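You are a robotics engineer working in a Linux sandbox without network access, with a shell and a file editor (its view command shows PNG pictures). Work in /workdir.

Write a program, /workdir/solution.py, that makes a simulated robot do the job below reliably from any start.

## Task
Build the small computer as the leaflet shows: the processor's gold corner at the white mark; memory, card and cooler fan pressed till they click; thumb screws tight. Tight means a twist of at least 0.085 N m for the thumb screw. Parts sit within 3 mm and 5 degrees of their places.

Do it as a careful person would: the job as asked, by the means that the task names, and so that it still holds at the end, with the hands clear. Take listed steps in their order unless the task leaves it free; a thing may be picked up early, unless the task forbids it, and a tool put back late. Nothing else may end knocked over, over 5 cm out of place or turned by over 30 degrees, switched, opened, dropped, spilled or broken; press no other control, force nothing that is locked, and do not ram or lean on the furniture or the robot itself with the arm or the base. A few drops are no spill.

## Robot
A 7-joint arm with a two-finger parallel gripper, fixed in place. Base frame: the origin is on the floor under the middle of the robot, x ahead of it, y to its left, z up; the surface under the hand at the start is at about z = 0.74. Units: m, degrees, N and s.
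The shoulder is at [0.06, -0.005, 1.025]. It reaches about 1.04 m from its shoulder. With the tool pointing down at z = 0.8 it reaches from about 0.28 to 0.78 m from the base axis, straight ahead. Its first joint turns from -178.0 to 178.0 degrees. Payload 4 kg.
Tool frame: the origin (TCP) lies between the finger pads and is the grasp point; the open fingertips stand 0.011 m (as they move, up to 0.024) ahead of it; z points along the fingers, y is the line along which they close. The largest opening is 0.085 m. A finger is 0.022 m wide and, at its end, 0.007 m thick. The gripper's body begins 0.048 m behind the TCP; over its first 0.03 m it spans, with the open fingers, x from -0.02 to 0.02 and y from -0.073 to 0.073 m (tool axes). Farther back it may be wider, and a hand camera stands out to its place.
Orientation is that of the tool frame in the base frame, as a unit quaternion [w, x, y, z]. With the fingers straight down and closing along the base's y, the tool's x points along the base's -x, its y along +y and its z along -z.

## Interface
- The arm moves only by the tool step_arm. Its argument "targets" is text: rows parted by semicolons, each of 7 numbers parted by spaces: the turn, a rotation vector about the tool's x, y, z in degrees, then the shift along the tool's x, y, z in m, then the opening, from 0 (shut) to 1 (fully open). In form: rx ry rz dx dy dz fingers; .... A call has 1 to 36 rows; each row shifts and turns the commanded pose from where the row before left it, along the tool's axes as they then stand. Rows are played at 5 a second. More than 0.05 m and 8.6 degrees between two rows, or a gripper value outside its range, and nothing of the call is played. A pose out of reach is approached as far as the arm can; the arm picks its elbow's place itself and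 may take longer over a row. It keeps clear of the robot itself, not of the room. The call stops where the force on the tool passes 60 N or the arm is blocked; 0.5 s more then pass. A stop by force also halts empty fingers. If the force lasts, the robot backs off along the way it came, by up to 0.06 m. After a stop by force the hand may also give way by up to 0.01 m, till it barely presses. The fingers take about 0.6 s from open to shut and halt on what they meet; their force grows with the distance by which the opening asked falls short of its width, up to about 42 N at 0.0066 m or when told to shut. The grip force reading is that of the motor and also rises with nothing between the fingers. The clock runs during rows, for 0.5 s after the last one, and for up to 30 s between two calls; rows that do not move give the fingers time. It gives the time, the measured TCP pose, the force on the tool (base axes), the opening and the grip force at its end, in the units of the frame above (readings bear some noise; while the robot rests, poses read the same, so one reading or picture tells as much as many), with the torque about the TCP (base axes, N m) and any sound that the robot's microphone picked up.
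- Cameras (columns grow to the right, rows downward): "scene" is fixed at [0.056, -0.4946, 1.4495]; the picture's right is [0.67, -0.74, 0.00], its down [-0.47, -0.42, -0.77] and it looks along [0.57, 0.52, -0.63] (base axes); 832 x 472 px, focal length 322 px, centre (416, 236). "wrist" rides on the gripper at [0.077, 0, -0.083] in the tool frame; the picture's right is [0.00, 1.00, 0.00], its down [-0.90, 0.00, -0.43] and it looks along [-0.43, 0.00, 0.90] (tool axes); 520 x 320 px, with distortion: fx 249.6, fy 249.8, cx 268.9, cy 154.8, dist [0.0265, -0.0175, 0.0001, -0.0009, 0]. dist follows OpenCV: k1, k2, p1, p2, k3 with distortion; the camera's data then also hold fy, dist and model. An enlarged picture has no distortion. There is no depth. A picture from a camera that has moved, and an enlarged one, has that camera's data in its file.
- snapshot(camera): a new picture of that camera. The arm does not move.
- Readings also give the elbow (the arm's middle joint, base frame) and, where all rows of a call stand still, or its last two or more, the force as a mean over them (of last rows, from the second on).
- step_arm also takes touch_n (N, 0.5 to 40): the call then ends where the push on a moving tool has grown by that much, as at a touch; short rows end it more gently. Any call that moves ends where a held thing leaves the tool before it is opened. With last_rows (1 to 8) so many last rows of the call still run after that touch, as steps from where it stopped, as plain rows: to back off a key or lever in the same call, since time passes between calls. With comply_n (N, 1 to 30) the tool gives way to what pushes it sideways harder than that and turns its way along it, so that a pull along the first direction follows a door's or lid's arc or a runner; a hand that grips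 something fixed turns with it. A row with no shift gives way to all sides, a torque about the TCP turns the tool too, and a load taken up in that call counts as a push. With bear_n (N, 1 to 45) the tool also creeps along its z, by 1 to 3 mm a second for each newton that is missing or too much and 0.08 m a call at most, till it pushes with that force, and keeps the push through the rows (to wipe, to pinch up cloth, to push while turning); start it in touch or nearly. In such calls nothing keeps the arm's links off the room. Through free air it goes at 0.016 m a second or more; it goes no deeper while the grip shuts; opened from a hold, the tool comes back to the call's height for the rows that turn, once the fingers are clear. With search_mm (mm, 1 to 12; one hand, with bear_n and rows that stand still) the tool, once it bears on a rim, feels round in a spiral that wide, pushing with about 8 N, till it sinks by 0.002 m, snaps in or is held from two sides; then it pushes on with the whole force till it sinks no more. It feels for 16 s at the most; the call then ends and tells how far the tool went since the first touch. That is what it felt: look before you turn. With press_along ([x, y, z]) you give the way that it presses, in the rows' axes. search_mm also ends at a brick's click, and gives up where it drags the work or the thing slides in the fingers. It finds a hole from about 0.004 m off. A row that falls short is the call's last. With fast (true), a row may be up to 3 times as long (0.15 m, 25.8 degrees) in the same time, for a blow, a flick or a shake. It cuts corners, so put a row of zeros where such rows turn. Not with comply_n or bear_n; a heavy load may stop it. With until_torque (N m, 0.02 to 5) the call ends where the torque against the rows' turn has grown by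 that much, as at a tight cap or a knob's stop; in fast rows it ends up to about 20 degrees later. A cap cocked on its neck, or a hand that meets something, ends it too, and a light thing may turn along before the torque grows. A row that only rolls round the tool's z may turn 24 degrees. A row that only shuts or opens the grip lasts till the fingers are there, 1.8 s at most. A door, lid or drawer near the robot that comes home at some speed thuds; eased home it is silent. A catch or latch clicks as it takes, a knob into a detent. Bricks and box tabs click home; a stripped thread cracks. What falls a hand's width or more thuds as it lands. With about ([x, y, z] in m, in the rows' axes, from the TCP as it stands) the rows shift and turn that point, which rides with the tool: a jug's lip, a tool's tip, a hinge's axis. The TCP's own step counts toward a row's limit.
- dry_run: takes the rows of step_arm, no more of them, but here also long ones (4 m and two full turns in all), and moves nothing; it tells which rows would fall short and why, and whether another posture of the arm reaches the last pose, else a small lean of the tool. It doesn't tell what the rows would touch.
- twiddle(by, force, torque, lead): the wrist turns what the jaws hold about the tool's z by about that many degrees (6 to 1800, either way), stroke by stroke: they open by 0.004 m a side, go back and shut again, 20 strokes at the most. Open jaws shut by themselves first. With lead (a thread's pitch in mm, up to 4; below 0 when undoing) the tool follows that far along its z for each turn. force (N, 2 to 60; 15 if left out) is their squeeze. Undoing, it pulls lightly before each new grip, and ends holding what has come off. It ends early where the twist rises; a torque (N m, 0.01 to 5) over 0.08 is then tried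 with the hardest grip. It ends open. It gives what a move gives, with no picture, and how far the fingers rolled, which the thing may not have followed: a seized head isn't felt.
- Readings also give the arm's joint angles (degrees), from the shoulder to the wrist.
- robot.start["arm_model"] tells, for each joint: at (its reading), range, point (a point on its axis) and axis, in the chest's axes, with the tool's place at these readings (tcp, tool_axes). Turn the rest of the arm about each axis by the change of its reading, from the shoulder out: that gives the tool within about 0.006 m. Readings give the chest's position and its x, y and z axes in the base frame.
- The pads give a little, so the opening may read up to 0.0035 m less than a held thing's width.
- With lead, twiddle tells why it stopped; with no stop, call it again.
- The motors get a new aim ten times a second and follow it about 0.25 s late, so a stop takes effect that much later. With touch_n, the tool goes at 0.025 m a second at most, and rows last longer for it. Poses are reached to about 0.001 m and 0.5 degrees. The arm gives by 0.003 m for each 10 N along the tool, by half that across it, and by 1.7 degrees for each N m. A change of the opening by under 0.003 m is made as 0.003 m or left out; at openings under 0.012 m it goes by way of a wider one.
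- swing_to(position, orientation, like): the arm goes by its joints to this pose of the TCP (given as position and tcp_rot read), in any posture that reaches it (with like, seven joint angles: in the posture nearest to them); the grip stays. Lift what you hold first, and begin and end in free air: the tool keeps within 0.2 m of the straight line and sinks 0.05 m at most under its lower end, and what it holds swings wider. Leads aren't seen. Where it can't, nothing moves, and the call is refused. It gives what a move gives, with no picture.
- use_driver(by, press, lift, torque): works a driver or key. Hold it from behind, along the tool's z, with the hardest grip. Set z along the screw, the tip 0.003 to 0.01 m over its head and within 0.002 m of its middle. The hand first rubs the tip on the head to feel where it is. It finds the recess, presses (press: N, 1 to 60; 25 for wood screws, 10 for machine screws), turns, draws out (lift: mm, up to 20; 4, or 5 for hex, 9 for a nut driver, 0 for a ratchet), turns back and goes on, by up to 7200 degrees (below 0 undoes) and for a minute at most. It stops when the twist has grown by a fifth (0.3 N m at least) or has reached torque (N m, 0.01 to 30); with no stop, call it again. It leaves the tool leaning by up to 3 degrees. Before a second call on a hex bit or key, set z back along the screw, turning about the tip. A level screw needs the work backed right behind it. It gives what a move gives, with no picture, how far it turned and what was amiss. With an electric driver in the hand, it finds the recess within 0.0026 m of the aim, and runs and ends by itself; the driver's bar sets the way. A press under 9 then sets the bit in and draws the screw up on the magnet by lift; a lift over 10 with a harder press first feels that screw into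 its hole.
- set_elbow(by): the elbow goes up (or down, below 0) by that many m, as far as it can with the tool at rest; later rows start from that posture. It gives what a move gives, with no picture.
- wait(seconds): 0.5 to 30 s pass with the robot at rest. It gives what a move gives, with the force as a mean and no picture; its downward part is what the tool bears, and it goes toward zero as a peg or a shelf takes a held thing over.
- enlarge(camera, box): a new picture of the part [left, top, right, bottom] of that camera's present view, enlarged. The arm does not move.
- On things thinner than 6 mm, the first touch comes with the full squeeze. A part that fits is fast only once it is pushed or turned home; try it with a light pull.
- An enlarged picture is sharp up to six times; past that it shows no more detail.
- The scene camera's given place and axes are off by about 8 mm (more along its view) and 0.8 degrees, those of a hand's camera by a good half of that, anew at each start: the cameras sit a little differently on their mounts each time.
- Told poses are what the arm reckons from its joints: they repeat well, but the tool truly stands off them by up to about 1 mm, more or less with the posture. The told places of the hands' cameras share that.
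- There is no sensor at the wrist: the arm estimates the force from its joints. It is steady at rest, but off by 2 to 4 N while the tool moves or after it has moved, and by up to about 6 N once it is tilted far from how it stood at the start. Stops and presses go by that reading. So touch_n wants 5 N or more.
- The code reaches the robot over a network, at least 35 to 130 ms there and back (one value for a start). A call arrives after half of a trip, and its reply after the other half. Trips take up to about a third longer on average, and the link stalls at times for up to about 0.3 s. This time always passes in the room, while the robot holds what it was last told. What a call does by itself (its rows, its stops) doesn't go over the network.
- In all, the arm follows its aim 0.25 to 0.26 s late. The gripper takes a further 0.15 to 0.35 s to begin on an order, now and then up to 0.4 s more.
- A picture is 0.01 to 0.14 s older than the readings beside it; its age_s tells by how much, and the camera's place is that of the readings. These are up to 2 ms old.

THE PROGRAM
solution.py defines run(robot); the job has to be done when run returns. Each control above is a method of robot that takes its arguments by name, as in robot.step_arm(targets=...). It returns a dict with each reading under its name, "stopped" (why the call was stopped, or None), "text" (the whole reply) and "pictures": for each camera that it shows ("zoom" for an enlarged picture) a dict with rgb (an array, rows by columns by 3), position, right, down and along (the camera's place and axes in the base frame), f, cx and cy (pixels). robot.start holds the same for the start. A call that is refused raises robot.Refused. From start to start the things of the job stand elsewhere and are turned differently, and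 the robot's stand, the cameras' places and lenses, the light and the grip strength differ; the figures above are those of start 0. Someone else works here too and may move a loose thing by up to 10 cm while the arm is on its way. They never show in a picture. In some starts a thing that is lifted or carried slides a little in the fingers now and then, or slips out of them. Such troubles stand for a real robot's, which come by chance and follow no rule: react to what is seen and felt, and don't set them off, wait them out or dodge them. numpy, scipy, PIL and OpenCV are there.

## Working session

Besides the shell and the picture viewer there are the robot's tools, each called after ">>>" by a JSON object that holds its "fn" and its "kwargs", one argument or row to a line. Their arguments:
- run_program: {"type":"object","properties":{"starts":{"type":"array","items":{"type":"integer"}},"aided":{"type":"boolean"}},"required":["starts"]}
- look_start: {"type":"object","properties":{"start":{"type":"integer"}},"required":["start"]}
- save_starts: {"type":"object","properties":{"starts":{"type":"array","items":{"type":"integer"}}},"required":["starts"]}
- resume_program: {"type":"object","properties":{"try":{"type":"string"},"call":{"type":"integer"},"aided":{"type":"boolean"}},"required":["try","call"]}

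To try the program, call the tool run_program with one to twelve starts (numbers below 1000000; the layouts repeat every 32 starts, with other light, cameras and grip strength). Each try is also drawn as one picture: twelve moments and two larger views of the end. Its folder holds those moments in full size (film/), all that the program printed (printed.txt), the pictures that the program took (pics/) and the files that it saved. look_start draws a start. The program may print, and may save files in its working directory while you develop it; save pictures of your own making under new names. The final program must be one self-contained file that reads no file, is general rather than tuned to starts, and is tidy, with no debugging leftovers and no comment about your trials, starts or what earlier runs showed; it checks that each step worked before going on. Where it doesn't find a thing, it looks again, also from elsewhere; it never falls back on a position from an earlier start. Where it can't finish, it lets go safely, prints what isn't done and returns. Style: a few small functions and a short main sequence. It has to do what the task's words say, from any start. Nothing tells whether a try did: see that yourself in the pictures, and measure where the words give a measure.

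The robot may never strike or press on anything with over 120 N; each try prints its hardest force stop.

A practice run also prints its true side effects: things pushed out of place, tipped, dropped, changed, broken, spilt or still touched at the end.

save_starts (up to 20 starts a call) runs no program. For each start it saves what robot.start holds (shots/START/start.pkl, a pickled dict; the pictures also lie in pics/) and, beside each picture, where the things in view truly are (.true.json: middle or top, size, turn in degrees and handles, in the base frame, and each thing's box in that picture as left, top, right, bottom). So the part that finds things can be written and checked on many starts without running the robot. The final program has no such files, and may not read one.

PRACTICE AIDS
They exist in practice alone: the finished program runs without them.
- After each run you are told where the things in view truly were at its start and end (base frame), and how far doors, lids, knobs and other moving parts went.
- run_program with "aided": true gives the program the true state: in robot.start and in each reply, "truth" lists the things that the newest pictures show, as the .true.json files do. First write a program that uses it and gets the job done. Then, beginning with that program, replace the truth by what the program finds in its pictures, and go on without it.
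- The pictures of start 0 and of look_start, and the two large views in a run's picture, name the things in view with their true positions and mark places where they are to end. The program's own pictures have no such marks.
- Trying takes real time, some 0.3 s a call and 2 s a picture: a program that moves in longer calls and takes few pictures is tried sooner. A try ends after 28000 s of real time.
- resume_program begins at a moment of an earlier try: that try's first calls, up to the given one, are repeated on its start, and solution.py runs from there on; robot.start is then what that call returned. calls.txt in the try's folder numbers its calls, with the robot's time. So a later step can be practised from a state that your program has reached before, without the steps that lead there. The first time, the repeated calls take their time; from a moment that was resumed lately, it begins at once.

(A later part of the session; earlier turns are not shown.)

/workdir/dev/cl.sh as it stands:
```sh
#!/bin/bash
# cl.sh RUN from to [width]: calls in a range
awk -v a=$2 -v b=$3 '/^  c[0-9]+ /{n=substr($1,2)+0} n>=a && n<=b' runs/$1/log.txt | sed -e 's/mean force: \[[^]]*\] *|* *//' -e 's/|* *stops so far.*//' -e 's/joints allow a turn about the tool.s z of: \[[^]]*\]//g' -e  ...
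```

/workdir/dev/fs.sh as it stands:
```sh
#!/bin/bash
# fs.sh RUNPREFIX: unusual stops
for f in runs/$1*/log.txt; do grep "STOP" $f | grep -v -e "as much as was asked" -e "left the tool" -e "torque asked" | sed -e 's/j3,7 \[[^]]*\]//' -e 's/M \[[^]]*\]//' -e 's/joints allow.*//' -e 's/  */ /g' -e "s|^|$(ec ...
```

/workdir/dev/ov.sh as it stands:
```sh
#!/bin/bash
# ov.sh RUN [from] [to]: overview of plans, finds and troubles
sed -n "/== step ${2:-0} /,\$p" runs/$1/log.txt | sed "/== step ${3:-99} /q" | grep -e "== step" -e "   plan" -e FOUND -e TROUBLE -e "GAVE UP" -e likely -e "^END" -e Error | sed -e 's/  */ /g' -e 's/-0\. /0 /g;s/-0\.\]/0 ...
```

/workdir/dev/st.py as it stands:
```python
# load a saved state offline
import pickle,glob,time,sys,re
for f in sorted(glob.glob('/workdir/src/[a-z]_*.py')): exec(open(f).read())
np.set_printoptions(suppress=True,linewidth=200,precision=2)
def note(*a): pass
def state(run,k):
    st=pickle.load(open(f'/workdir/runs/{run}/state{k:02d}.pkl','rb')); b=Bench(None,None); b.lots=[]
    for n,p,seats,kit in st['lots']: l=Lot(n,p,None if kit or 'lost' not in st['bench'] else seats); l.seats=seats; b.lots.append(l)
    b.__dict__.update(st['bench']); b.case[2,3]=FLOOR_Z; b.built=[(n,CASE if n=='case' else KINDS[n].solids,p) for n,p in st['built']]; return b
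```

>>> {"fn": "run_program", "kwargs": {
  "starts": [32,33,34,35,36,37,38,39,40,41,42,43],
  "aided": true
}}

```text
start 32: the program ran to its end; ended at 5058 s after 1864 calls; force stops 0; side effects: none; picture: runs/034_start32/film.png
truly, at the start (base frame, m): small mainboard middle [0.582, 0.369, 0.768], turned -102.0 degrees; new processor middle [0.318, 0.219, 0.756], turned -98.0 degrees; small heatsink middle [0.412, 0.343, 0.757], turned 149.0 degrees; slim power unit middle [0.51, -0.156, 0.761], turned -93.0 degrees; twin drive cage middle [0.721, -0.215, 0.763], turned 124.0 degrees; small hard drive middle [0.644, -0.339, 0.78], turned -111.0 degrees; small hard drive middle [0.632, -0.371, 0.78], turned -111.0 degrees; white case fan middle [0.409, -0.421, 0.77], turned -38.0 degrees; thumb screw middle [0.32, 0.069, 0.763], turned -62.0 degrees; thumb screw middle [0.34, 0.032, 0.763], turned -62.0 degrees; thumb screw middle [0.359, -0.005, 0.763], turned -62.0 degrees; cooler fan middle [0.416, 0.493, 0.747], turned -117.0 degrees; blue memory module middle [0.364, -0.177, 0.76], turned -105.0 degrees; blue memory module middle [0.395, -0.185, 0.76], turned -105.0 degrees; network card middle [0.353, -0.086, 0.769], turned -90.0 degrees; processor rest middle [0.318, 0.219, 0.747], turned -98.0 degrees
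truly, at the end (base frame, m): small mainboard middle [0.528, 0.125, 0.77], turned -90.0 degrees; small heatsink middle [0.547, 0.112, 0.782], turned -90.0 degrees; slim power unit middle [0.542, -0.063, 0.769], turned -90.0 degrees; twin drive cage middle [0.541, 0.005, 0.779], turned -90.0 degrees; small hard drive middle [0.558, 0.017, 0.794], turned -90.0 degrees; small hard drive middle [0.558, -0.008, 0.794], turned -90.0 degrees; white case fan middle [0.439, 0.004, 0.778], turned -90.0 degrees; thumb screw middle [0.452, 0.202, 0.765], turned -54.0 degrees; thumb screw middle [0.573, 0.048, 0.765], turned -79.0 degrees; thumb screw middle [0.479, 0.004, 0.765], turned -100.0 degrees; cooler fan middle [0.547, 0.112, 0.801], turned -180.0 degrees; blue memory module middle [0.49, 0.119, 0.775], turned -90.0 degrees; blue memory module middle [0.419, -0.191, 0.755], turned -104.0 degrees; network card middle [0.566, 0.187, 0.784], turned -90.0 degrees; small computer case middle [0.519, 0.057, 0.775], turned -90.0 degrees; card stand middle [0.359, -0.079, 0.746], turned 0.0 degrees
gave up 8 memory

start 33: the program ran to its end; ended at 1561 s after 571 calls; force stops 0; side effects: none; picture: runs/034_start33/film.png
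truly, at the start (base frame, m): small mainboard middle [0.169, 0.642, 0.768], turned -42.0 degrees; new processor middle [0.189, 0.369, 0.756], turned -20.0 degrees; small heatsink middle [0.118, 0.464, 0.757], turned 137.0 degrees; slim power unit middle [0.475, 0.024, 0.761], turned 41.0 degrees; twin drive cage middle [0.567, 0.265, 0.763], turned -22.0 degrees; small hard drive middle [0.693, 0.149, 0.78], turned -52.0 degrees; small hard drive middle [0.713, 0.122, 0.78], turned -52.0 degrees; white case fan middle [0.825, 0.222, 0.77], turned -140.0 degrees; thumb screw middle [0.309, 0.265, 0.763], turned -43.0 degrees; cooler fan middle [-0.022, 0.545, 0.747], turned -9.0 degrees; blue memory module middle [0.514, 0.108, 0.76], turned -61.0 degrees; blue memory module middle [0.542, 0.123, 0.76], turned -61.0 degrees; network card middle [0.386, 0.189, 0.769], turned -40.0 degrees; memory stand middle [0.528, 0.116, 0.746], turned -61.0 degrees; card stand middle [0.385, 0.198, 0.746], turned 50.0 degrees; screw stand middle [0.278, 0.294, 0.748], turned -43.0 degrees
truly, at the end (base frame, m): small mainboard middle [0.356, 0.462, 0.77], turned -45.0 degrees; small heatsink middle [0.379, 0.465, 0.782], turned 135.0 degrees; slim power unit middle [0.499, 0.338, 0.769], turned -45.0 degrees; twin drive cage middle [0.45, 0.386, 0.779], turned -45.0 degrees; small hard drive middle [0.452, 0.407, 0.794], turned -45.0 degrees; small hard drive middle [0.47, 0.388, 0.794], turned -45.0 degrees; white case fan middle [0.379, 0.313, 0.778], turned -45.0 degrees; thumb screw middle [0.407, 0.342, 0.765], turned -57.0 degrees; thumb screw middle [0.442, 0.439, 0.765], turned -53.0 degrees; thumb screw middle [0.247, 0.462, 0.765], turned -37.0 degrees; cooler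 fan middle [0.379, 0.465, 0.801], turned -45.0 degrees; blue memory module middle [0.334, 0.431, 0.775], turned -45.0 degrees; blue memory module middle [0.318, 0.416, 0.775], turned -45.0 degrees; network card middle [0.34, 0.533, 0.784], turned -45.0 degrees; small computer case middle [0.398, 0.407, 0.775], turned -45.0 degrees; leaflet middle [0.62, 0.504, 0.873], turned -46.0 degrees

start 34: the program ran to its end; ended at 1986 s after 721 calls; force stops 0; side effects: none; picture: runs/034_start34/film.png
truly, at the start (base frame, m): small mainboard middle [0.312, 0.593, 0.768], turned -45.0 degrees; new processor middle [0.205, 0.314, 0.756], turned -52.0 degrees; small heatsink middle [0.249, 0.429, 0.757], turned -139.0 degrees; slim power unit middle [0.823, 0.25, 0.761], turned -125.0 degrees; twin drive cage middle [0.701, -0.066, 0.763], turned 36.0 degrees; small hard drive middle [0.727, 0.201, 0.78], turned -76.0 degrees; small hard drive middle [0.735, 0.168, 0.78], turned -76.0 degrees; white case fan middle [0.727, 0.061, 0.77], turned -122.0 degrees; thumb screw middle [0.326, 0.277, 0.763], turned -42.0 degrees; thumb screw middle [0.357, 0.249, 0.763], turned -42.0 degrees; thumb screw middle [0.388, 0.221, 0.763], turned -42.0 degrees; cooler fan middle [0.143, 0.527, 0.747], turned 69.0 degrees; blue memory module middle [0.565, 0.09, 0.76], turned -52.0 degrees; blue memory module middle [0.59, 0.11, 0.76], turned -52.0 degrees; network card middle [0.455, 0.08, 0.769], turned -53.0 degrees; processor rest middle [0.205, 0.314, 0.747], turned -52.0 degrees
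truly, at the end (base frame, m): small mainboard middle [0.426, 0.391, 0.77], turned -45.0 degrees; small heatsink middle [0.45, 0.394, 0.782], turned -45.0 degrees; slim power unit middle [0.569, 0.267, 0.769], turned -45.0 degrees; twin drive cage middle [0.52, 0.315, 0.779], turned -45.0 degrees; small hard drive middle [0.541, 0.318, 0.794], turned -45.0 degrees; small hard drive middle [0.524, 0.335, 0.794], turned -45.0 degrees; white case fan middle [0.449, 0.243, 0.778], turned -45.0 degrees; thumb screw middle [0.318, 0.391, 0.765], turned -50.0 degrees; thumb screw middle [0.512, 0.368, 0.765], turned -52.0 degrees; thumb screw middle [0.477, 0.271, 0.765], turned -61.0 degrees; cooler fan middle [0.45, 0.394, 0.801], turned 45.0 degrees; blue memory module middle [0.404, 0.36, 0.775], turned -45.0 degrees; blue memory module middle [0.388, 0.344, 0.775], turned -45.0 degrees; network card middle [0.409, 0.462, 0.784], turned -45.0 degrees; small computer case middle [0.468, 0.336, 0.775], turned -45.0 degrees; screw stand middle [0.357, 0.249, 0.748], turned -42.0 degrees

start 35: the program ran to its end; ended at 1860 s after 657 calls; force stops 0; side effects: none; picture: runs/034_start35/film.png
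truly, at the start (base frame, m): small mainboard middle [0.254, 0.658, 0.768], turned -41.0 degrees; new processor middle [0.188, 0.381, 0.756], turned -25.0 degrees; small heatsink middle [0.165, 0.515, 0.757], turned 174.0 degrees; slim power unit middle [0.644, 0.361, 0.761], turned -134.0 degrees; twin drive cage middle [0.713, 0.221, 0.763], turned -59.0 degrees; small hard drive middle [0.796, 0.176, 0.78], turned -12.0 degrees; small hard drive middle [0.829, 0.169, 0.78], turned -12.0 degrees; white case fan middle [0.596, -0.063, 0.77], turned -47.0 degrees; thumb screw middle [0.307, 0.289, 0.763], turned -60.0 degrees; thumb screw middle [0.328, 0.253, 0.763], turned -60.0 degrees; thumb screw middle [0.349, 0.217, 0.763], turned -60.0 degrees; cooler fan middle [0.054, 0.664, 0.747], turned 8.0 degrees; blue memory module middle [0.529, 0.077, 0.76], turned -74.0 degrees; blue memory module middle [0.56, 0.086, 0.76], turned -74.0 degrees; network card middle [0.373, 0.144, 0.769], turned -33.0 degrees; processor rest middle [0.188, 0.381, 0.747], turned -25.0 degrees
truly, at the end (base frame, m): small mainboard middle [0.392, 0.427, 0.77], turned -45.0 degrees; small heatsink middle [0.415, 0.429, 0.782], turned -45.0 degrees; slim power unit middle [0.535, 0.302, 0.769], turned -45.0 degrees; twin drive cage middle [0.486, 0.351, 0.779], turned -45.0 degrees; small hard drive middle [0.488, 0.371, 0.794], turned -45.0 degrees; small hard drive middle [0.506, 0.354, 0.794], turned -45.0 degrees; white case fan middle [0.414, 0.278, 0.778], turned -45.0 degrees; thumb screw middle [0.442, 0.306, 0.765], turned -87.0 degrees; thumb screw middle [0.477, 0.403, 0.765], turned -55.0 degrees; thumb screw middle [0.283, 0.427, 0.765], turned -42.0 degrees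; cooler fan middle [0.415, 0.429, 0.801], turned -45.0 degrees; blue memory module middle [0.369, 0.396, 0.775], turned -45.0 degrees; blue memory module middle [0.354, 0.38, 0.775], turned -45.0 degrees; network card middle [0.375, 0.497, 0.784], turned -45.0 degrees; small computer case middle [0.433, 0.372, 0.775], turned -45.0 degrees; screw stand middle [0.328, 0.253, 0.748], turned -60.0 degrees

start 36: the program ran to its end; ended at 1485 s after 511 calls; force stops 0; side effects: none; picture: runs/034_start36/film.png
truly, at the start (base frame, m): small mainboard middle [0.331, 0.62, 0.768], turned -27.0 degrees; new processor middle [0.298, 0.346, 0.756], turned -68.0 degrees; small heatsink middle [0.219, 0.46, 0.757], turned 14.0 degrees; slim power unit middle [0.713, 0.279, 0.761], turned -45.0 degrees; twin drive cage middle [0.78, 0.214, 0.763], turned -64.0 degrees; small hard drive middle [0.818, 0.109, 0.78], turned -77.0 degrees; small hard drive middle [0.826, 0.076, 0.78], turned -77.0 degrees; white case fan middle [0.724, 0.011, 0.77], turned 121.0 degrees; thumb screw middle [0.378, 0.293, 0.763], turned -48.0 degrees; thumb screw middle [0.406, 0.262, 0.763], turned -48.0 degrees; thumb screw middle [0.435, 0.231, 0.763], turned -48.0 degrees; cooler fan middle [0.155, 0.556, 0.747], turned -159.0 degrees; blue memory module middle [0.592, 0.045, 0.76], turned -24.0 degrees; blue memory module middle [0.604, 0.074, 0.76], turned -24.0 degrees; network card middle [0.475, 0.127, 0.769], turned -70.0 degrees; processor rest middle [0.298, 0.346, 0.747], turned -68.0 degrees
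truly, at the end (base frame, m): small mainboard middle [0.462, 0.427, 0.77], turned -45.0 degrees; small heatsink middle [0.485, 0.43, 0.782], turned 135.0 degrees; slim power unit middle [0.605, 0.302, 0.769], turned -46.0 degrees; twin drive cage middle [0.556, 0.351, 0.779], turned -45.0 degrees; small hard drive middle [0.56, 0.372, 0.794], turned -45.0 degrees; small hard drive middle [0.577, 0.353, 0.794], turned -45.0 degrees; white case fan middle [0.484, 0.279, 0.778], turned -45.0 degrees; thumb screw middle [0.353, 0.427, 0.765], turned -63.0 degrees; thumb screw middle [0.548, 0.404, 0.765], turned -66.0 degrees; thumb screw middle [0.513, 0.306, 0.765], turned -55.0 degrees; cooler fan middle [0.485, 0.43, 0.801], turned 135.0 degrees; blue memory module middle [0.441, 0.397, 0.775], turned -45.0 degrees; blue memory module middle [0.424, 0.381, 0.775], turned -45.0 degrees; network card middle [0.446, 0.498, 0.784], turned -45.0 degrees; small computer case middle [0.504, 0.372, 0.775], turned -45.0 degrees; screw stand middle [0.406, 0.262, 0.748], turned -48.0 degrees

start 37: the program ran to its end; ended at 1675 s after 600 calls; force stops 1, the hardest at 60 N; side effects: none; picture: runs/034_start37/film.png
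truly, at the start (base frame, m): small mainboard middle [0.293, 0.6, 0.768], turned -49.0 degrees; new processor middle [0.24, 0.268, 0.756], turned -42.0 degrees; small heatsink middle [0.222, 0.447, 0.757], turned 114.0 degrees; slim power unit middle [0.621, 0.174, 0.761], turned -45.0 degrees; twin drive cage middle [0.674, 0.114, 0.763], turned -35.0 degrees; small hard drive middle [0.749, 0.098, 0.78], turned -46.0 degrees; small hard drive middle [0.772, 0.074, 0.78], turned -46.0 degrees; white case fan middle [0.667, -0.09, 0.77], turned 133.0 degrees; thumb screw middle [0.332, 0.264, 0.763], turned -52.0 degrees; cooler fan middle [0.153, 0.519, 0.747], turned 158.0 degrees; blue memory module middle [0.514, 0.029, 0.76], turned -75.0 degrees; blue memory module middle [0.545, 0.037, 0.76], turned -75.0 degrees; network card middle [0.441, 0.126, 0.769], turned -47.0 degrees; memory stand middle [0.53, 0.033, 0.746], turned -75.0 degrees; card stand middle [0.441, 0.136, 0.746], turned 43.0 degrees; drive stand middle [0.761, 0.086, 0.751], turned 44.0 degrees
truly, at the end (base frame, m): small mainboard middle [0.427, 0.391, 0.77], turned -45.0 degrees; small heatsink middle [0.45, 0.394, 0.782], turned 135.0 degrees; slim power unit middle [0.57, 0.267, 0.769], turned -45.0 degrees; twin drive cage middle [0.521, 0.315, 0.779], turned -45.0 degrees; small hard drive middle [0.524, 0.336, 0.794], turned -45.0 degrees; small hard drive middle [0.541, 0.317, 0.794], turned -45.0 degrees; white case fan middle [0.449, 0.243, 0.778], turned -45.0 degrees; thumb screw middle [0.512, 0.368, 0.765], turned -55.0 degrees; thumb screw middle [0.318, 0.392, 0.765], turned -72.0 degrees; thumb screw middle [0.477, 0.271, 0.765], turned -57.0 degrees; cooler fan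 middle [0.45, 0.394, 0.801], turned 45.0 degrees; blue memory module middle [0.405, 0.361, 0.775], turned -45.0 degrees; blue memory module middle [0.389, 0.345, 0.775], turned -45.0 degrees; network card middle [0.41, 0.462, 0.784], turned -46.0 degrees; small computer case middle [0.468, 0.336, 0.775], turned -45.0 degrees; screw stand middle [0.358, 0.231, 0.748], turned -52.0 degrees

start 38: the program ran to its end; ended at 1538 s after 545 calls; force stops 0; side effects: none; picture: runs/034_start38/film.png
truly, at the start (base frame, m): small mainboard middle [0.339, 0.532, 0.768], turned -53.0 degrees; new processor middle [0.288, 0.295, 0.756], turned -31.0 degrees; small heatsink middle [0.209, 0.414, 0.757], turned -51.0 degrees; slim power unit middle [0.67, 0.157, 0.761], turned -41.0 degrees; twin drive cage middle [0.84, 0.2, 0.763], turned 59.0 degrees; small hard drive middle [0.721, 0.052, 0.78], turned -51.0 degrees; small hard drive middle [0.742, 0.025, 0.78], turned -51.0 degrees; white case fan middle [0.679, -0.099, 0.77], turned -174.0 degrees; thumb screw middle [0.338, 0.222, 0.763], turned -32.0 degrees; thumb screw middle [0.373, 0.2, 0.763], turned -32.0 degrees; thumb screw middle [0.409, 0.177, 0.763], turned -32.0 degrees; cooler fan middle [0.142, 0.528, 0.747], turned 37.0 degrees; blue memory module middle [0.572, -0.019, 0.76], turned -76.0 degrees; blue memory module middle [0.603, -0.011, 0.76], turned -76.0 degrees; network card middle [0.457, 0.107, 0.769], turned -51.0 degrees; small computer case middle [0.504, 0.301, 0.775], turned -45.0 degrees
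truly, at the end (base frame, m): small mainboard middle [0.462, 0.357, 0.77], turned -45.0 degrees; small heatsink middle [0.485, 0.36, 0.782], turned 135.0 degrees; slim power unit middle [0.605, 0.232, 0.769], turned -45.0 degrees; twin drive cage middle [0.556, 0.28, 0.779], turned -45.0 degrees; small hard drive middle [0.559, 0.3, 0.794], turned -45.0 degrees; small hard drive middle [0.576, 0.283, 0.794], turned -45.0 degrees; white case fan middle [0.484, 0.208, 0.778], turned -45.0 degrees; thumb screw middle [0.353, 0.356, 0.765], turned -31.0 degrees; thumb screw middle [0.548, 0.333, 0.765], turned -30.0 degrees; thumb screw middle [0.513, 0.236, 0.765], turned -63.0 degrees; cooler fan middle [0.485, 0.36, 0.801], turned 45.0 degrees; blue memory module middle [0.44, 0.326, 0.775], turned -45.0 degrees; blue memory module middle [0.424, 0.31, 0.775], turned -45.0 degrees; network card middle [0.445, 0.427, 0.784], turned -45.0 degrees; small computer case middle [0.504, 0.301, 0.775], turned -45.0 degrees; card stand middle [0.456, 0.117, 0.746], turned 39.0 degrees

start 39: the program ran to its end; ended at 1808 s after 674 calls; force stops 1, the hardest at 60 N; side effects: none; picture: runs/034_start39/film.png
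truly, at the start (base frame, m): small mainboard middle [0.289, 0.627, 0.768], turned -41.0 degrees; new processor middle [0.267, 0.325, 0.756], turned -59.0 degrees; small heatsink middle [0.262, 0.451, 0.757], turned 126.0 degrees; slim power unit middle [0.73, -0.054, 0.761], turned 173.0 degrees; twin drive cage middle [0.684, 0.193, 0.763], turned 115.0 degrees; small hard drive middle [0.821, 0.258, 0.78], turned -53.0 degrees; small hard drive middle [0.842, 0.231, 0.78], turned -53.0 degrees; white case fan middle [0.555, 0.016, 0.77], turned -29.0 degrees; thumb screw middle [0.353, 0.279, 0.763], turned -61.0 degrees; thumb screw middle [0.374, 0.243, 0.763], turned -61.0 degrees; thumb screw middle [0.394, 0.206, 0.763], turned -61.0 degrees; cooler fan middle [0.091, 0.518, 0.747], turned 79.0 degrees; blue memory module middle [0.59, 0.062, 0.76], turned -44.0 degrees; blue memory module middle [0.612, 0.085, 0.76], turned -44.0 degrees; network card middle [0.426, 0.15, 0.769], turned -43.0 degrees; screw stand middle [0.374, 0.243, 0.748], turned -61.0 degrees
truly, at the end (base frame, m): small mainboard middle [0.462, 0.427, 0.77], turned -45.0 degrees; small heatsink middle [0.485, 0.43, 0.782], turned 135.0 degrees; slim power unit middle [0.605, 0.302, 0.769], turned -45.0 degrees; twin drive cage middle [0.556, 0.35, 0.779], turned -45.0 degrees; small hard drive middle [0.558, 0.37, 0.794], turned -45.0 degrees; small hard drive middle [0.577, 0.353, 0.794], turned -45.0 degrees; white case fan middle [0.485, 0.278, 0.778], turned -45.0 degrees; thumb screw middle [0.513, 0.306, 0.765], turned -59.0 degrees; thumb screw middle [0.548, 0.403, 0.765], turned -57.0 degrees; thumb screw middle [0.353, 0.427, 0.765], turned -72.0 degrees; cooler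 fan middle [0.485, 0.43, 0.801], turned 45.0 degrees; blue memory module middle [0.44, 0.396, 0.775], turned -45.0 degrees; blue memory module middle [0.424, 0.38, 0.775], turned -45.0 degrees; network card middle [0.446, 0.497, 0.784], turned -45.0 degrees; small computer case middle [0.504, 0.372, 0.775], turned -45.0 degrees; leaflet middle [0.677, 0.566, 0.873], turned -39.0 degrees

start 40: the program ran to its end; ended at 1994 s after 696 calls; force stops 0; side effects: none; picture: runs/034_start40/film.png
truly, at the start (base frame, m): small mainboard middle [0.275, 0.62, 0.768], turned -33.0 degrees; new processor middle [0.324, 0.341, 0.756], turned -24.0 degrees; small heatsink middle [0.209, 0.422, 0.757], turned 13.0 degrees; slim power unit middle [0.689, 0.218, 0.761], turned -31.0 degrees; twin drive cage middle [0.845, 0.014, 0.763], turned 75.0 degrees; small hard drive middle [0.817, 0.196, 0.78], turned -55.0 degrees; small hard drive middle [0.836, 0.168, 0.78], turned -55.0 degrees; white case fan middle [0.727, 0.067, 0.77], turned 79.0 degrees; thumb screw middle [0.366, 0.235, 0.763], turned -44.0 degrees; thumb screw middle [0.396, 0.206, 0.763], turned -44.0 degrees; thumb screw middle [0.426, 0.177, 0.763], turned -44.0 degrees; cooler fan middle [0.149, 0.512, 0.747], turned -30.0 degrees; blue memory module middle [0.574, 0.049, 0.76], turned -41.0 degrees; blue memory module middle [0.595, 0.073, 0.76], turned -41.0 degrees; network card middle [0.491, 0.124, 0.769], turned -49.0 degrees; memory stand middle [0.585, 0.061, 0.746], turned -41.0 degrees
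truly, at the end (base frame, m): small mainboard middle [0.462, 0.427, 0.77], turned -45.0 degrees; small heatsink middle [0.485, 0.43, 0.782], turned 135.0 degrees; slim power unit middle [0.605, 0.302, 0.769], turned -45.0 degrees; twin drive cage middle [0.556, 0.35, 0.779], turned -45.0 degrees; small hard drive middle [0.559, 0.371, 0.794], turned -45.0 degrees; small hard drive middle [0.576, 0.353, 0.794], turned -45.0 degrees; white case fan middle [0.485, 0.278, 0.778], turned -45.0 degrees; thumb screw middle [0.353, 0.427, 0.765], turned -71.0 degrees; thumb screw middle [0.548, 0.403, 0.765], turned -56.0 degrees; thumb screw middle [0.513, 0.306, 0.765], turned -30.0 degrees; cooler fan middle [0.485, 0.43, 0.801], turned -45.0 degrees; blue memory module middle [0.439, 0.396, 0.775], turned -45.0 degrees; blue memory module middle [0.424, 0.38, 0.775], turned -45.0 degrees; network card middle [0.445, 0.497, 0.784], turned -45.0 degrees; small computer case middle [0.504, 0.372, 0.775], turned -45.0 degrees; screw stand middle [0.396, 0.206, 0.748], turned -44.0 degrees

start 41: the program ran to its end; ended at 1487 s after 517 calls; force stops 0; side effects: none; picture: runs/034_start41/film.png
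truly, at the start (base frame, m): small mainboard middle [0.214, 0.666, 0.768], turned -43.0 degrees; new processor middle [0.209, 0.368, 0.756], turned -47.0 degrees; small heatsink middle [0.146, 0.527, 0.757], turned 49.0 degrees; slim power unit middle [0.693, 0.019, 0.761], turned -78.0 degrees; twin drive cage middle [0.67, 0.343, 0.763], turned -17.0 degrees; small hard drive middle [0.716, 0.215, 0.78], turned -43.0 degrees; small hard drive middle [0.741, 0.191, 0.78], turned -43.0 degrees; white case fan middle [0.798, 0.148, 0.77], turned -92.0 degrees; thumb screw middle [0.301, 0.365, 0.763], turned -57.0 degrees; thumb screw middle [0.323, 0.33, 0.763], turned -57.0 degrees; thumb screw middle [0.346, 0.295, 0.763], turned -57.0 degrees; cooler fan middle [0.046, 0.701, 0.747], turned -31.0 degrees; blue memory module middle [0.571, 0.198, 0.76], turned -8.0 degrees; blue memory module middle [0.576, 0.23, 0.76], turned -8.0 degrees; network card middle [0.409, 0.222, 0.769], turned -32.0 degrees; processor rest middle [0.209, 0.368, 0.747], turned -47.0 degrees
truly, at the end (base frame, m): small mainboard middle [0.392, 0.498, 0.77], turned -45.0 degrees; small heatsink middle [0.414, 0.501, 0.782], turned 135.0 degrees; slim power unit middle [0.534, 0.373, 0.769], turned -45.0 degrees; twin drive cage middle [0.486, 0.421, 0.779], turned -45.0 degrees; small hard drive middle [0.489, 0.443, 0.794], turned -45.0 degrees; small hard drive middle [0.507, 0.424, 0.794], turned -45.0 degrees; white case fan middle [0.414, 0.35, 0.778], turned -45.0 degrees; thumb screw middle [0.442, 0.377, 0.765], turned -94.0 degrees; thumb screw middle [0.477, 0.474, 0.765], turned -93.0 degrees; thumb screw middle [0.283, 0.498, 0.765], turned -36.0 degrees; cooler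 fan middle [0.414, 0.501, 0.801], turned -45.0 degrees; blue memory module middle [0.37, 0.467, 0.775], turned -45.0 degrees; blue memory module middle [0.354, 0.451, 0.775], turned -45.0 degrees; network card middle [0.375, 0.568, 0.784], turned -45.0 degrees; small computer case middle [0.433, 0.443, 0.775], turned -45.0 degrees; screw stand middle [0.323, 0.33, 0.748], turned -57.0 degrees

start 42: the program ran to its end; ended at 1581 s after 550 calls; force stops 0; side effects: none; picture: runs/034_start42/film.png
truly, at the start (base frame, m): small mainboard middle [0.28, 0.742, 0.768], turned -36.0 degrees; new processor middle [0.189, 0.495, 0.756], turned -20.0 degrees; small heatsink middle [0.137, 0.612, 0.757], turned 137.0 degrees; slim power unit middle [0.607, 0.382, 0.761], turned -41.0 degrees; twin drive cage middle [0.765, 0.371, 0.763], turned 119.0 degrees; small hard drive middle [0.675, 0.251, 0.78], turned -33.0 degrees; small hard drive middle [0.704, 0.233, 0.78], turned -33.0 degrees; white case fan middle [0.753, 0.161, 0.77], turned -152.0 degrees; thumb screw middle [0.274, 0.455, 0.763], turned -44.0 degrees; thumb screw middle [0.304, 0.426, 0.763], turned -44.0 degrees; thumb screw middle [0.334, 0.397, 0.763], turned -44.0 degrees; cooler fan middle [0.045, 0.695, 0.747], turned 152.0 degrees; blue memory module middle [0.461, 0.213, 0.76], turned -76.0 degrees; blue memory module middle [0.492, 0.221, 0.76], turned -76.0 degrees; network card middle [0.38, 0.329, 0.769], turned -63.0 degrees; processor rest middle [0.189, 0.495, 0.747], turned -20.0 degrees
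truly, at the end (base frame, m): small mainboard middle [0.392, 0.568, 0.77], turned -45.0 degrees; small heatsink middle [0.415, 0.571, 0.782], turned 135.0 degrees; slim power unit middle [0.534, 0.443, 0.769], turned -45.0 degrees; twin drive cage middle [0.486, 0.492, 0.779], turned -45.0 degrees; small hard drive middle [0.489, 0.513, 0.794], turned -45.0 degrees; small hard drive middle [0.506, 0.495, 0.794], turned -45.0 degrees; white case fan middle [0.413, 0.42, 0.778], turned -45.0 degrees; thumb screw middle [0.442, 0.448, 0.765], turned -93.0 degrees; thumb screw middle [0.477, 0.545, 0.765], turned -61.0 degrees; thumb screw middle [0.283, 0.568, 0.765], turned -72.0 degrees; cooler fan middle [0.415, 0.571, 0.801], turned 135.0 degrees; blue memory module middle [0.369, 0.537, 0.775], turned -45.0 degrees; blue memory module middle [0.353, 0.521, 0.775], turned -45.0 degrees; network card middle [0.375, 0.639, 0.784], turned -45.0 degrees; small computer case middle [0.433, 0.513, 0.775], turned -45.0 degrees; card stand middle [0.383, 0.337, 0.746], turned 27.0 degrees

start 43: the program ran to its end; ended at 1584 s after 565 calls; force stops 0; side effects: none; picture: runs/034_start43/film.png
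truly, at the start (base frame, m): small mainboard middle [0.643, 0.429, 0.768], turned -85.0 degrees; new processor middle [0.471, 0.298, 0.756], turned -64.0 degrees; small heatsink middle [0.48, 0.443, 0.757], turned 163.0 degrees; slim power unit middle [0.67, -0.052, 0.761], turned -85.0 degrees; twin drive cage middle [0.653, -0.162, 0.763], turned -90.0 degrees; small hard drive middle [0.712, -0.232, 0.78], turned -76.0 degrees; small hard drive middle [0.72, -0.265, 0.78], turned -76.0 degrees; white case fan middle [0.587, -0.286, 0.77], turned -94.0 degrees; thumb screw middle [0.46, 0.199, 0.763], turned -92.0 degrees; thumb screw middle [0.458, 0.158, 0.763], turned -92.0 degrees; thumb screw middle [0.457, 0.116, 0.763], turned -92.0 degrees; cooler fan middle [0.495, 0.528, 0.747], turned -89.0 degrees; blue memory module middle [0.462, -0.094, 0.76], turned -102.0 degrees; blue memory module middle [0.493, -0.101, 0.76], turned -102.0 degrees; network card middle [0.42, 0.046, 0.769], turned -128.0 degrees; card stand middle [0.429, 0.047, 0.746], turned -38.0 degrees
truly, at the end (base frame, m): small mainboard middle [0.628, 0.226, 0.77], turned -90.0 degrees; small heatsink middle [0.647, 0.212, 0.782], turned -90.0 degrees; slim power unit middle [0.64, 0.037, 0.769], turned -90.0 degrees; twin drive cage middle [0.64, 0.105, 0.779], turned -90.0 degrees; small hard drive middle [0.657, 0.117, 0.794], turned -90.0 degrees; small hard drive middle [0.656, 0.092, 0.794], turned -90.0 degrees; white case fan middle [0.539, 0.104, 0.778], turned -91.0 degrees; thumb screw middle [0.578, 0.105, 0.765], turned -126.0 degrees; thumb screw middle [0.672, 0.149, 0.765], turned -137.0 degrees; thumb screw middle [0.552, 0.303, 0.765], turned -108.0 degrees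; cooler fan middle [0.647, 0.212, 0.801], turned -180.0 degrees; blue memory module middle [0.591, 0.22, 0.775], turned -90.0 degrees; blue memory module middle [0.568, 0.22, 0.775], turned -90.0 degrees; network card middle [0.666, 0.287, 0.784], turned -90.0 degrees; small computer case middle [0.619, 0.157, 0.775], turned -90.0 degrees; screw stand middle [0.459, 0.158, 0.748], turned -93.0 degrees
```

```bash
cd /workdir; python dev/ck.py 034 | cut -c1-260 | head -14; dev/fs.sh 034 200 | head -12; dev/ov.sh 034_start32 8 9 170 | head -70
```

```text
034_start32 ['blue memory module MISSING'] worst 1.4 snaps ['5', '6', '7'] tight ['1', '2', '11'] sounds set() slips 2
034_start33 ['blue memory module [-0.2  0.2  0. ] yaw 0 tilt 3'] worst 2.3 snaps ['5', '6', '7', '8'] tight ['1', '2', '11'] sounds set() slips 0
034_start34 OK worst 1.5 snaps ['5', '6', '7', '8'] tight ['1', '2', '11'] sounds set() slips 1
034_start35 OK worst 1.5 snaps ['5', '6', '7', '8'] tight ['1', '2', '11'] sounds set() slips 3
034_start36 ['blue memory module [-0.2  1.6  0. ] yaw 0 tilt 4'] worst 1.8 snaps ['5', '6', '7', '8'] tight ['1', '2', '11'] sounds set() slips 0
034_start37 ['blue memory module [-0.2  1.6  0. ] yaw 0 tilt 4'] worst 1.8 snaps ['5', '6', '7', '8'] tight ['1', '2', '11'] sounds {'thud '} slips 2
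034_start38 OK worst 1.9 snaps ['5', '6', '7', '8'] tight ['1', '2', '11'] sounds set() slips 0
034_start39 ['blue memory module [-0.2  0.2  0. ] yaw 0 tilt 3'] worst 1.5 snaps ['5', '6', '7', '8'] tight ['1', '2', '11'] sounds set() slips 2
034_start40 OK worst 1.3 snaps ['5', '6', '7', '8'] tight ['1', '2', '11'] sounds set() slips 1
034_start41 OK worst 1.8 snaps ['5', '6', '7', '8'] tight ['1', '2', '11'] sounds set() slips 0
034_start42 ['blue memory module [-0.2  0.2  0. ] yaw 0 tilt 3'] worst 1.8 snaps ['5', '6', '7', '8'] tight ['1', '2', '11'] sounds set() slips 0
034_start43 ['blue memory module [-1.   0.5  0. ] yaw 0 tilt 3'] worst 1.4 snaps ['5', '6', '7', '8'] tight ['1', '2', '11'] sounds set() slips 0
32 c116 385s lower<insert<insert 4 {'bear_n': 10, 'search_mm': 3} [571.9 49.1 799.9] F [-1.1, 0.3, 1.7] w 14.0 g 48.8 STOP stopped in row 4: it sank and bears again, or is held from two sides; the com
34 c712 1975s lower<insert<insert 4 {'bear_n': 10, 'search_mm': 3} [540.8 318.4 844.4] F [-1.4, -2.2, 2.6] w 9.6 g 37.4 STOP stopped in row 4: it sank and bears again, or is held from two sides; the c
35 c118 379s lower<insert<insert 4 {'bear_n': 10, 'search_mm': 3} [476.8 403. 799.8] F [-0.7, 1.3, 0.1] w 14.0 g 41.9 STOP stopped in row 4: it sank and bears again, or is held from two sides; the com
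35 c432 1176s lower<insert<insert 4 {'bear_n': 10, 'search_mm': 3} [556.6 323.7 786.1] F [-0.6, 0.8, -3.3] w 56.0 g 41.7 STOP stopped in row 4: it sank and bears again, or is held from two sides; the 
35 c488 1292s lower<insert<insert 4 {'bear_n': 10, 'search_mm': 3} [441.6 306. 799.7] F [-1.3, 0.5, 1.2] w 14.0 g 41.7 STOP stopped in row 4: it sank and bears again, or is held from two sides; the co
37 c367 1054s shift<press<press_from_above 7 [402.9 358.2 814.8] F [2.2, 0.6, 0.6] w 0.0 g 29.8 STOP stopped in row 4: the force on the tool passed its limit at 60 N (the readings are from after the s
39 c121 391s lower<insert<insert 4 {'bear_n': 10, 'search_mm': 3} [547.3 403.4 800.6] F [0.1, 0.5, 0.0] w 13.9 g 40.4 STOP stopped in row 4: it sank and bears again, or is held from two sides; the com
39 c439 1151s shift<press<press_from_above 7 [423.9 380. 815.2] F [-0.9, 1.1, 1.8] w 0.0 g 32.9 STOP stopped in row 5: the force on the tool passed its limit at 60 N (the readings are from after the s
39 c665 1797s lower<insert<insert 4 {'bear_n': 10, 'search_mm': 3} [573. 349.8 846.3] F [-0.8, 0.8, 1.0] w 9.6 g 40.9 STOP stopped in row 4: it sank and bears again, or is held from two sides; the com
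40 c84 155s lower<insert<insert 4 {'bear_n': 10, 'search_mm': 3} [352.3 426.4 799.8] F [0.1, 0.5, 0.6] w 14.0 g 46.3 STOP stopped in row 4: it sank and bears again, or is held from two sides; the comm
40 c616 1822s lower<insert<insert 4 {'bear_n': 10, 'search_mm': 3} [550.2 362.3 869.6] F [0.4, 0.5, 0.1] w 9.7 g 47.1 STOP stopped in row 4: it sank and bears again, or is held from two sides; the com
41 c508 1476s lower<insert<insert 4 {'bear_n': 10, 'search_mm': 3} [503.9 423.7 845.9] F [0.7, -0.7, 1.0] w 9.6 g 47.4 STOP stopped in row 4: it sank and bears again, or is held from two sides; the co
== step 8 memory after call 330 cpu 106
 plan mainboard hold [0 0 41.95] [0 0 -1] lean 0 0 [5 14 0 17] cost 9 cpu 0.8
TROUBLE Slippedit slipped out of the fingers call 340
 likely 4 0.75
 FOUND 2 memory [249 -100 5] up [0.01 -0.07 -1 ] m 0.6 true off [0.3 -0.5 2 ] tilt 180 176 yaw -104.0 76
 likely 5 0.86
 FOUND 3 memory [249 -99 5] up [0.01 -0.07 -1 ] m 0.6 true off [0.1 -0.7 2.5] tilt 180 176 yaw -104.0 76
 likely 10 0.77
 FOUND 4 memory [-63 -51 33] up [0.01 0.07 -1 ] m 0.62 true off [22.7 -2.2 -5.5] tilt 0 176 yaw -90.0 90
 likely 10 0.64
 FOUND 5 memory [285 183 23] up [-0.01 0.12 -0.99] m 0.46 true off [-282.2 35.7 -16 ] tilt 180 173 yaw -104.0 34
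 likely 10 0.41
 FOUND 6 memory [438 128 51] up [0 0.05 -1 ] m 0.4 true off [-227.4 188.2 -44.4] tilt 180 177 yaw -104.0 159
 likely 10 0.78
 FOUND 7 memory [-64 -42 31] up [-0.02 0.35 -0.94] m 0.76 true off [13.5 -4  -4.3] tilt 0 159 yaw -90.0 -90
 likely 10 0.79
 FOUND 8 memory [-59 -52 24] up [0.04 0.18 -0.98] m 0.61 true off [23.4 0.8 2.7] tilt 0 169 yaw -90.0 90
 likely 10 0.39
 FOUND 9 memory [-154 -30 15] up [0 -0.21 -0.98] m 0.44 true off [0.8 -93.8 12.5] tilt 0 168 yaw -90.0 0
TROUBLE Troubleit was not found call 489
 likely 5 0.78
 FOUND 10 memory [249 -100 6] up [0.01 -0.08 -1 ] m 0.64 true off [0.1 -0.4 0.8] tilt 180 175 yaw -104.0 76
 likely 4 0.88
 FOUND 11 memory [249 -100 5] up [0.01 -0.06 -1 ] m 0.61 true off [0  -0.7 1.8] tilt 180 176 yaw -104.0 76
 likely 10 0.76
 FOUND 12 memory [-64 -51 26] up [-0.1 0.07 -0.99] m 0.58 true off [22.2 -3.2 0.8] tilt 0 173 yaw -90.0 89
 likely 10 0.65
 FOUND 13 memory [281 200 23] up [0 -0.17 -0.99] m 0.43 true off [-299.3 32.3 -16.4] tilt 180 170 yaw -104.0 -146
 likely 10 0.43
 FOUND 14 memory [430 100 51] up [0.01 -0.18 -0.98] m 0.38 true off [-199.1 180.9 -44.3] tilt 180 170 yaw -104.0 159
 likely 10 0.7
 FOUND 15 memory [-59 -49 23] up [0.01 0.16 -0.99] m 0.56 true off [20  2.1 4.2] tilt 0 171 yaw -90.0 -90
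 likely 10 0.78
 FOUND 16 memory [-58 -53 27] up [-0.01 0.18 -0.98] m 0.6 true off [23.7 2.6 0 ] tilt 0 170 yaw -90.0 90
 likely 10 0.4
 FOUND 17 memory [-157 -13 10] up [-0.15 -0.08 -0.98] m 0.35 true off [-16  -96.3 16.7] tilt 0 170 yaw -90.0 -1
TROUBLE Troubleit was not found call 641
 likely 4 0.75
 FOUND 18 memory [249 -100 5] up [0.01 -0.07 -1 ] m 0.6 true off [0.1 -0.5 2.1] tilt 180 176 yaw -104.0 76
 likely 5 0.87
 FOUND 19 memory [249 -99 5] up [0.02 -0.06 -1 ] m 0.59 true off [-0.2 -0.6 1.7] tilt 180 176 yaw -104.0 76
 likely 10 0.77
 FOUND 20 memory [-60 -51 24] up [-0.08 0.04 -1 ] m 0.61 true off [22.3 0.6 3.2] tilt 0 175 yaw -90.0 89
 likely 10 0.64
 FOUND 21 memory [282 184 23] up [0 0.03 -1 ] m 0.43 true off [-283.9 32.7 -16.2] tilt 180 178 yaw -104.0 34
 likely 10 0.4
 FOUND 22 memory [439 127 49] up [0.07 -0.12 -0.99] m 0.34 true off [-226.6 189.8 -41.6] tilt 180 172 yaw -104.0 160
 likely 9 0.77
 FOUND 23 memory [-61 -42 33] up [-0.09 0.35 -0.93] m 0.76 true off [13.1 -0.8 -6 ] tilt 0 159 yaw -90.0 -92
 likely 10 0.79
 FOUND 24 memory [-58 -52 25] up [0.04 0.19 -0.98] m 0.59 true off [23.2 3  2 ] tilt 0 169 yaw -90.0 90
 likely 10 0.44
 FOUND 25 memory [-160 17 15] up [0 -0.07 -1 ] m 0.37 true off [-45.6 -99.6 12.4] tilt 0 176 yaw -90.0 0
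TROUBLE Troubleit was not found call 790
 likely 4 0.75
 FOUND 26 memory [248 -99 10] up [0 -0.01 -1 ] m 0.55 true off [-0.1 -1  -2.7] tilt 180 179 yaw -104.0 -104
 likely 5 0.88
 FOUND 27 memory [249 -100 5] up [0.01 -0.07 -1 ] m 0.62 true off [0  -0.3 1.7] tilt 180 176 yaw -104.0 76
 likely 10 0.77
 FOUND 28 memory [-62 -51 27] up [0.12 -0.05 -0.99] m 0.56 true off [22.4 -1.7 0.3] tilt 0 172 yaw -90.0 -91
 likely 10 0.64
 FOUND 29 memory [283 205 23] up [0.06 -0.24 -0.97] m 0.36 true off [-304.8 33.7 -15.5] tilt 180 166 yaw -104.0 -146
 likely 10 0.4
 FOUND 30 memory [437 123 49] up [0.16 0.11 0.98] m 0.22 true off [-222.2 187.7 -41.6] tilt 180 11 yaw -104.0 -23
 likely 9 0.72
 FOUND 31 memory [-62 -49 24] up [0.02 0.11 -0.99] m 0.55 true off [19.9 -1.2 3.4] tilt 0 174 yaw -90.0 -89
 likely 10 0.79
 FOUND 32 memory [-61 -52 24] up [0.03 0.16 -0.99] m 0.61 true off [23.6 -0.4 2.8] tilt 0 170 yaw -90.0 90
 likely 10 0.38
 FOUND 33 memory [-328 3 7] up [0.05 0.23 -0.97] m 0.37 true off [-31.4 -267.5 20.2] tilt 0 166 yaw -90.0 79
```

```bash
cd /workdir && grep -e share runs/034_start32/log.txt | head -12 | tr '\n' ' '; dev/cl.sh 034_start32 335 341 200 | head -12; python - <<'E'
import cv2,numpy as np
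d='/workdir/runs/034_start32/'
cv2.imwrite('/workdir/tmp/a.png',np.vstack([cv2.imread(d+'found%02d.jpg'%k) for k in (2,4)]))
E
```

```text
   share 0.41    share -0.06    share -0.06    share -0.15    share -0.46    share -0.76    share -0.02    share -0.14    share -0.4    share -0.05    share -0.04    share -0.16  c335 989s go<move<approach 3 [ 395.4 -183.9 821.7] F [0.1 0.5 2.8] w 16.3 g 0.0 
 c336 992s go<take 10 t8 [ 394.8 -185.2 790.8] F [-0.1 0.5 2.1] w 16.3 g 0.0 
 c337 993s go<move<align 3 [ 394.7 -184.7 787. ] F [-1.0 0.5 1.9] w 16.3 g 0.1 
felt [-0.24 -0.13 -0.05 -0.07 0.09 0.17]
 c338 995s grip<take 3 [ 394.9 -184.8 787.1] F [-0.2 0.6 2.0] w 4.8 g 45.7 
 c339 997s shift<take 8 t20 [ 395. -184.4 812.2] F [-0.4 0.5 -1.0] w 4.8 g 46.2 
 c340 998s go<travel<insert 19 [ 398.3 -171.1 883.1] F [-0.5 -0.4 0.2] w 0.0 g 39.3 STOP stopped in row 4: the held thing left the tool; the commanded pose is now the measured one 
TROUBLE Slipped('it slipped out of the fingers') call 340
 c341 1000s grip<let_go 3 [ 398.3 -170.9 883.1] F [-0.3 0.3 -0.3] w 12.9 g 0.0 
```

View /workdir/tmp/a.png

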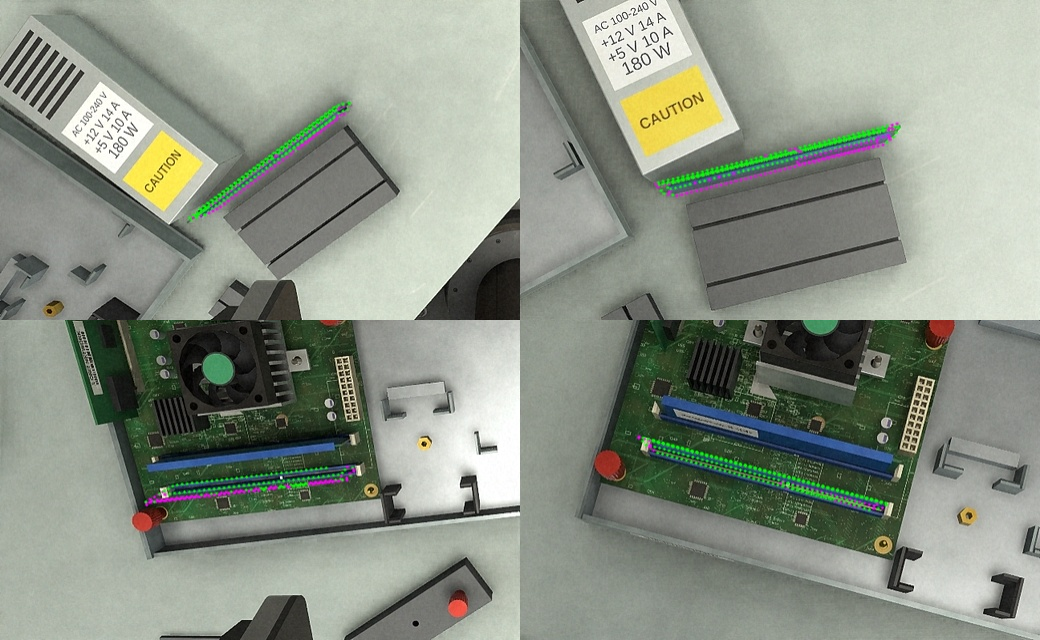

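```bash
cd /workdir; grep -n "pickle.dump(dict(name" dev/wrap.py | cut -c180-420; ls runs/034_start32 | head -8; cat dev/ev2.py | cut -c1-260; ls tmp/lf | head -3; ls dev
```

```text
 w) for S, w in bench.things()]), open('lost%02d.pkl' % _L['dump'], 'wb'))
calls.txt
film
film.png
find01.pkl
find02.pkl
find10.pkl
find18.pkl
find26.pkl
exec(open('/workdir/dev/ev.py').read().split('def one')[0])
_dbg=[]
def one(i):
    d=drop(FILES[i]); n=d['name']; S=KINDS[n].solids; G=GT(i); t=time.time(); K=d['known']+known_before(i); f=f'/workdir/tmp/lf/c{i}.pkl'
    if os.environ.get('CACHE') and os.path.exists(f): poses,sc=pickle.load(open(f,'rb'))
    else: poses,sc=likely_poses(n,d['wide'],K,[],d['lost']); pickle.dump((poses,sc),open(f,'wb'))
    C=poses; P,m,sh=best_pose(n,d['near'],K,C,d['lost']); mi,ar,ma,Q=_dbg[-1]; mi=mi.max()-mi
    cv2.imwrite(f'/workdir/tmp/lf/r{i}.png',draw(d['near'][1],S,P,K)); pickle.dump(P,open(f'/workdir/tmp/lf/r{i}.pkl','wb'))
    return i,n,apart(n,G,P),m,sc,np.array([apart(n,G,q) for q in Q]).round(0),mi.round(0),ma,sh,time.time()-t
if __name__=='__main__':
    with mp.Pool(2) as pool: R=pool.map(one,[int(a) for a in sys.argv[1:]] or IDS,1)
    for r in R:
        if r[2]>1.5 or os.environ.get('ALL'): print('%d %s err %.1f m %.2f sc %.2f | e'%(r[0],r[1][:6],*r[2:5]),r[5],'miss',r[6],'m',r[7])
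    print('ok<1.5',sum(r[2]<1.5 for r in R),'ok<3',sum(r[2]<3 for r in R),'of',len(R),'t %.1f'%np.mean([r[-1] for r in R]),'min sc',np.sort([r[4] for r in R if r[2]<3])[:8],'min m',np.sort([r[3] for r in R if r[2]<3])[:8])
    print('share',[(r[0],r[1][:3],round(r[8],2),round(r[3],2)) for r in sorted(R,key=lambda r:r[8]) if r[2]<3][:14])
c0.pkl
c1.pkl
c10.pkl
__pycache__
ba1.py
ck.py
cl.sh
col.py
dp.py
dr.py
e1.py
e10.py
e11.py
e2.py
e3.py
e4.py
e5.py
e6.py
e7.py
e8.py
e9.py
ei.py
ej.py
elib.py
ev.py
ev2.py
ev3.py
fp.py
fs.sh
gm.py
gt.py
h1.py
heldstat.py
heldtruth.py
ld.py
lf.py
lg.sh
m1.py
m10.py
m11.py
m2.py
m3.py
m4.py
m5.py
m6.py
m7.py
m8.py
m9.py
mt.py
ov.sh
pf.py
pl.py
pl2.py
pl3.py
st.py
st1.sh
sub.py
sv.py
track.py
wrap.py
xl.py
```

```bash
cd /workdir && cat dev/ld.py | cut -c1-240 | head -30; cat dev/ev3.py | cut -c1-240 | head -30; sed -n 1,14p dev/ev.py | cut -c1-240
```

```text
exec(open('/workdir/dev/st.py').read())
def pic(d):
    p=Picture.__new__(Picture); p.__dict__.update(d); p.rgb=d['rgb'].astype(np.float32); p.blockers=[([Solid(*s) for s in S],w) for S,w in d['blockers']]; return p
def drop(f):
    d=pickle.load(open(f,'rb')); d['wide']=[pic(p) for p in d['wide']]; d['near']=[pic(p) for p in d['near']]; d['things']=[([Solid(*s) for s in S],w) for S,w in d['things']]; d['file']=f; d['known']=d['things'][:-1]+[(TABLE_TOP,d['case'])]
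    for p in d['wide']+d['near']: p.blockers.append(d['things'][-1])
    return d
FILES=sorted(glob.glob('/workdir/runs/025_start*/lost*.pkl'))+sorted(glob.glob('/workdir/runs/026_start*/lost*.pkl'))
OLD={(40,95,50):GREEN,(80,165,110):MINT,(115,145,145):TEAL,(50,80,180):BLUE,(205,60,50):RED,(185,90,80):PINK,(255,210,50):YELLOW,(235,185,90):GOLD,(205,155,55):BRASS,(50,45,42):BLACK,(90,86,88):DARK,(165,165,168):GREY,(180,168,155):STEEL,(2
_drop=drop
def drop(f):
    d=_drop(f)
    def new(s):
        c=tuple(s.colour.astype(int)); size=np.ptp(s.starts,axis=0).max()
        if c==(205,155,55) and size>30: return s._replace(colour=np.array(BRONZE,float))
        if c==(50,80,180) and abs(size-124.2)<1 : return s._replace(colour=np.array(AZURE,float))
        return s._replace(colour=np.array(OLD.get(c,c),float))
    if '025' in f or '026' in f: d['known']=[([new(s) for s in S],w) for S,w in d['known']]
    return d
# false positives: the true part is known, search again for the same kind
exec(open('/workdir/dev/ev.py').read().split('def one')[0])
_dbg=[]
def one(i):
    d=drop(FILES[i]); n=d['name']; S=KINDS[n].solids; G=GT(i); K=d['known']+known_before(i)+[(S,G)]
    mid=extent(S).mean(0); fel=[moved(G,mid)]+[moved(p,mid) for s,p in known_before(i) if s is S]
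    b=state(FILES[i].split('/')[-2],1); fel+=[moved(l.pose@s,mid) for l in b.lots if l.name==n for s in l.seats]
    poses,sc=likely_poses(n,d['wide'],K,fel,d['lost']); P,m,sh=best_pose(n,d['wide'],K,poses[:4],d['lost'])
    return '%d %s sc %.2f m %.2f sh %.2f d %.0f'%(i,n[:4],sc,m,sh,min(norm(moved(P,mid)-f) for f in fel))
if __name__=='__main__':
    with mp.Pool(2) as pool: print(' | '.join(pool.map(one,[int(a) for a in sys.argv[1:]] or IDS[::2],1)))
exec(open('/workdir/dev/gm.py').read())
def apart(n,A,B,loose=False):
    S=KINDS[n].solids; pts=aspects_of(n).spots[:,:,3]+extent(S).mean(0); T=turns_of(n); m=extent(S).mean(0)
    if n=='case fan': T=[frame(*m)@frame(ry=a)@frame(*-m) for a in (0,90,180,270)]
    if n=='thumb screw': T=[frame(rz=a) for a in range(0,360,5)]
    if n=='processor' and A[2,2]<0: T=[frame(rz=a) for a in (0,90,180,270)]
    if loose: T=[frame(*m)@np.block([[a,np.zeros((3,1))],[np.zeros((1,3)),1]])@frame(*-m) for a in Rotation.create_group('O').as_matrix()]+T
    return min(norm(moved(A@t,pts)-moved(B,pts),axis=1).mean() for t in T)
IDS=[i for i in range(len(FILES)) if os.path.exists(f'/workdir/tmp/lf/gt{i}.pkl')]
def one(i):
    d=drop(FILES[i]); n=d['name']; S=KINDS[n].solids; G=GT(i); t=time.time()
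    poses,sc=likely_poses(n,d['wide'],d['known']+known_before(i),d['lost'],170)
    e=[apart(n,G,p) for p in poses]; k=int(np.argmin(e))
    return i,n,e[0],apart(n,G,poses[0],True),sc[0],k,e[k],sc[k],time.time()-t
```

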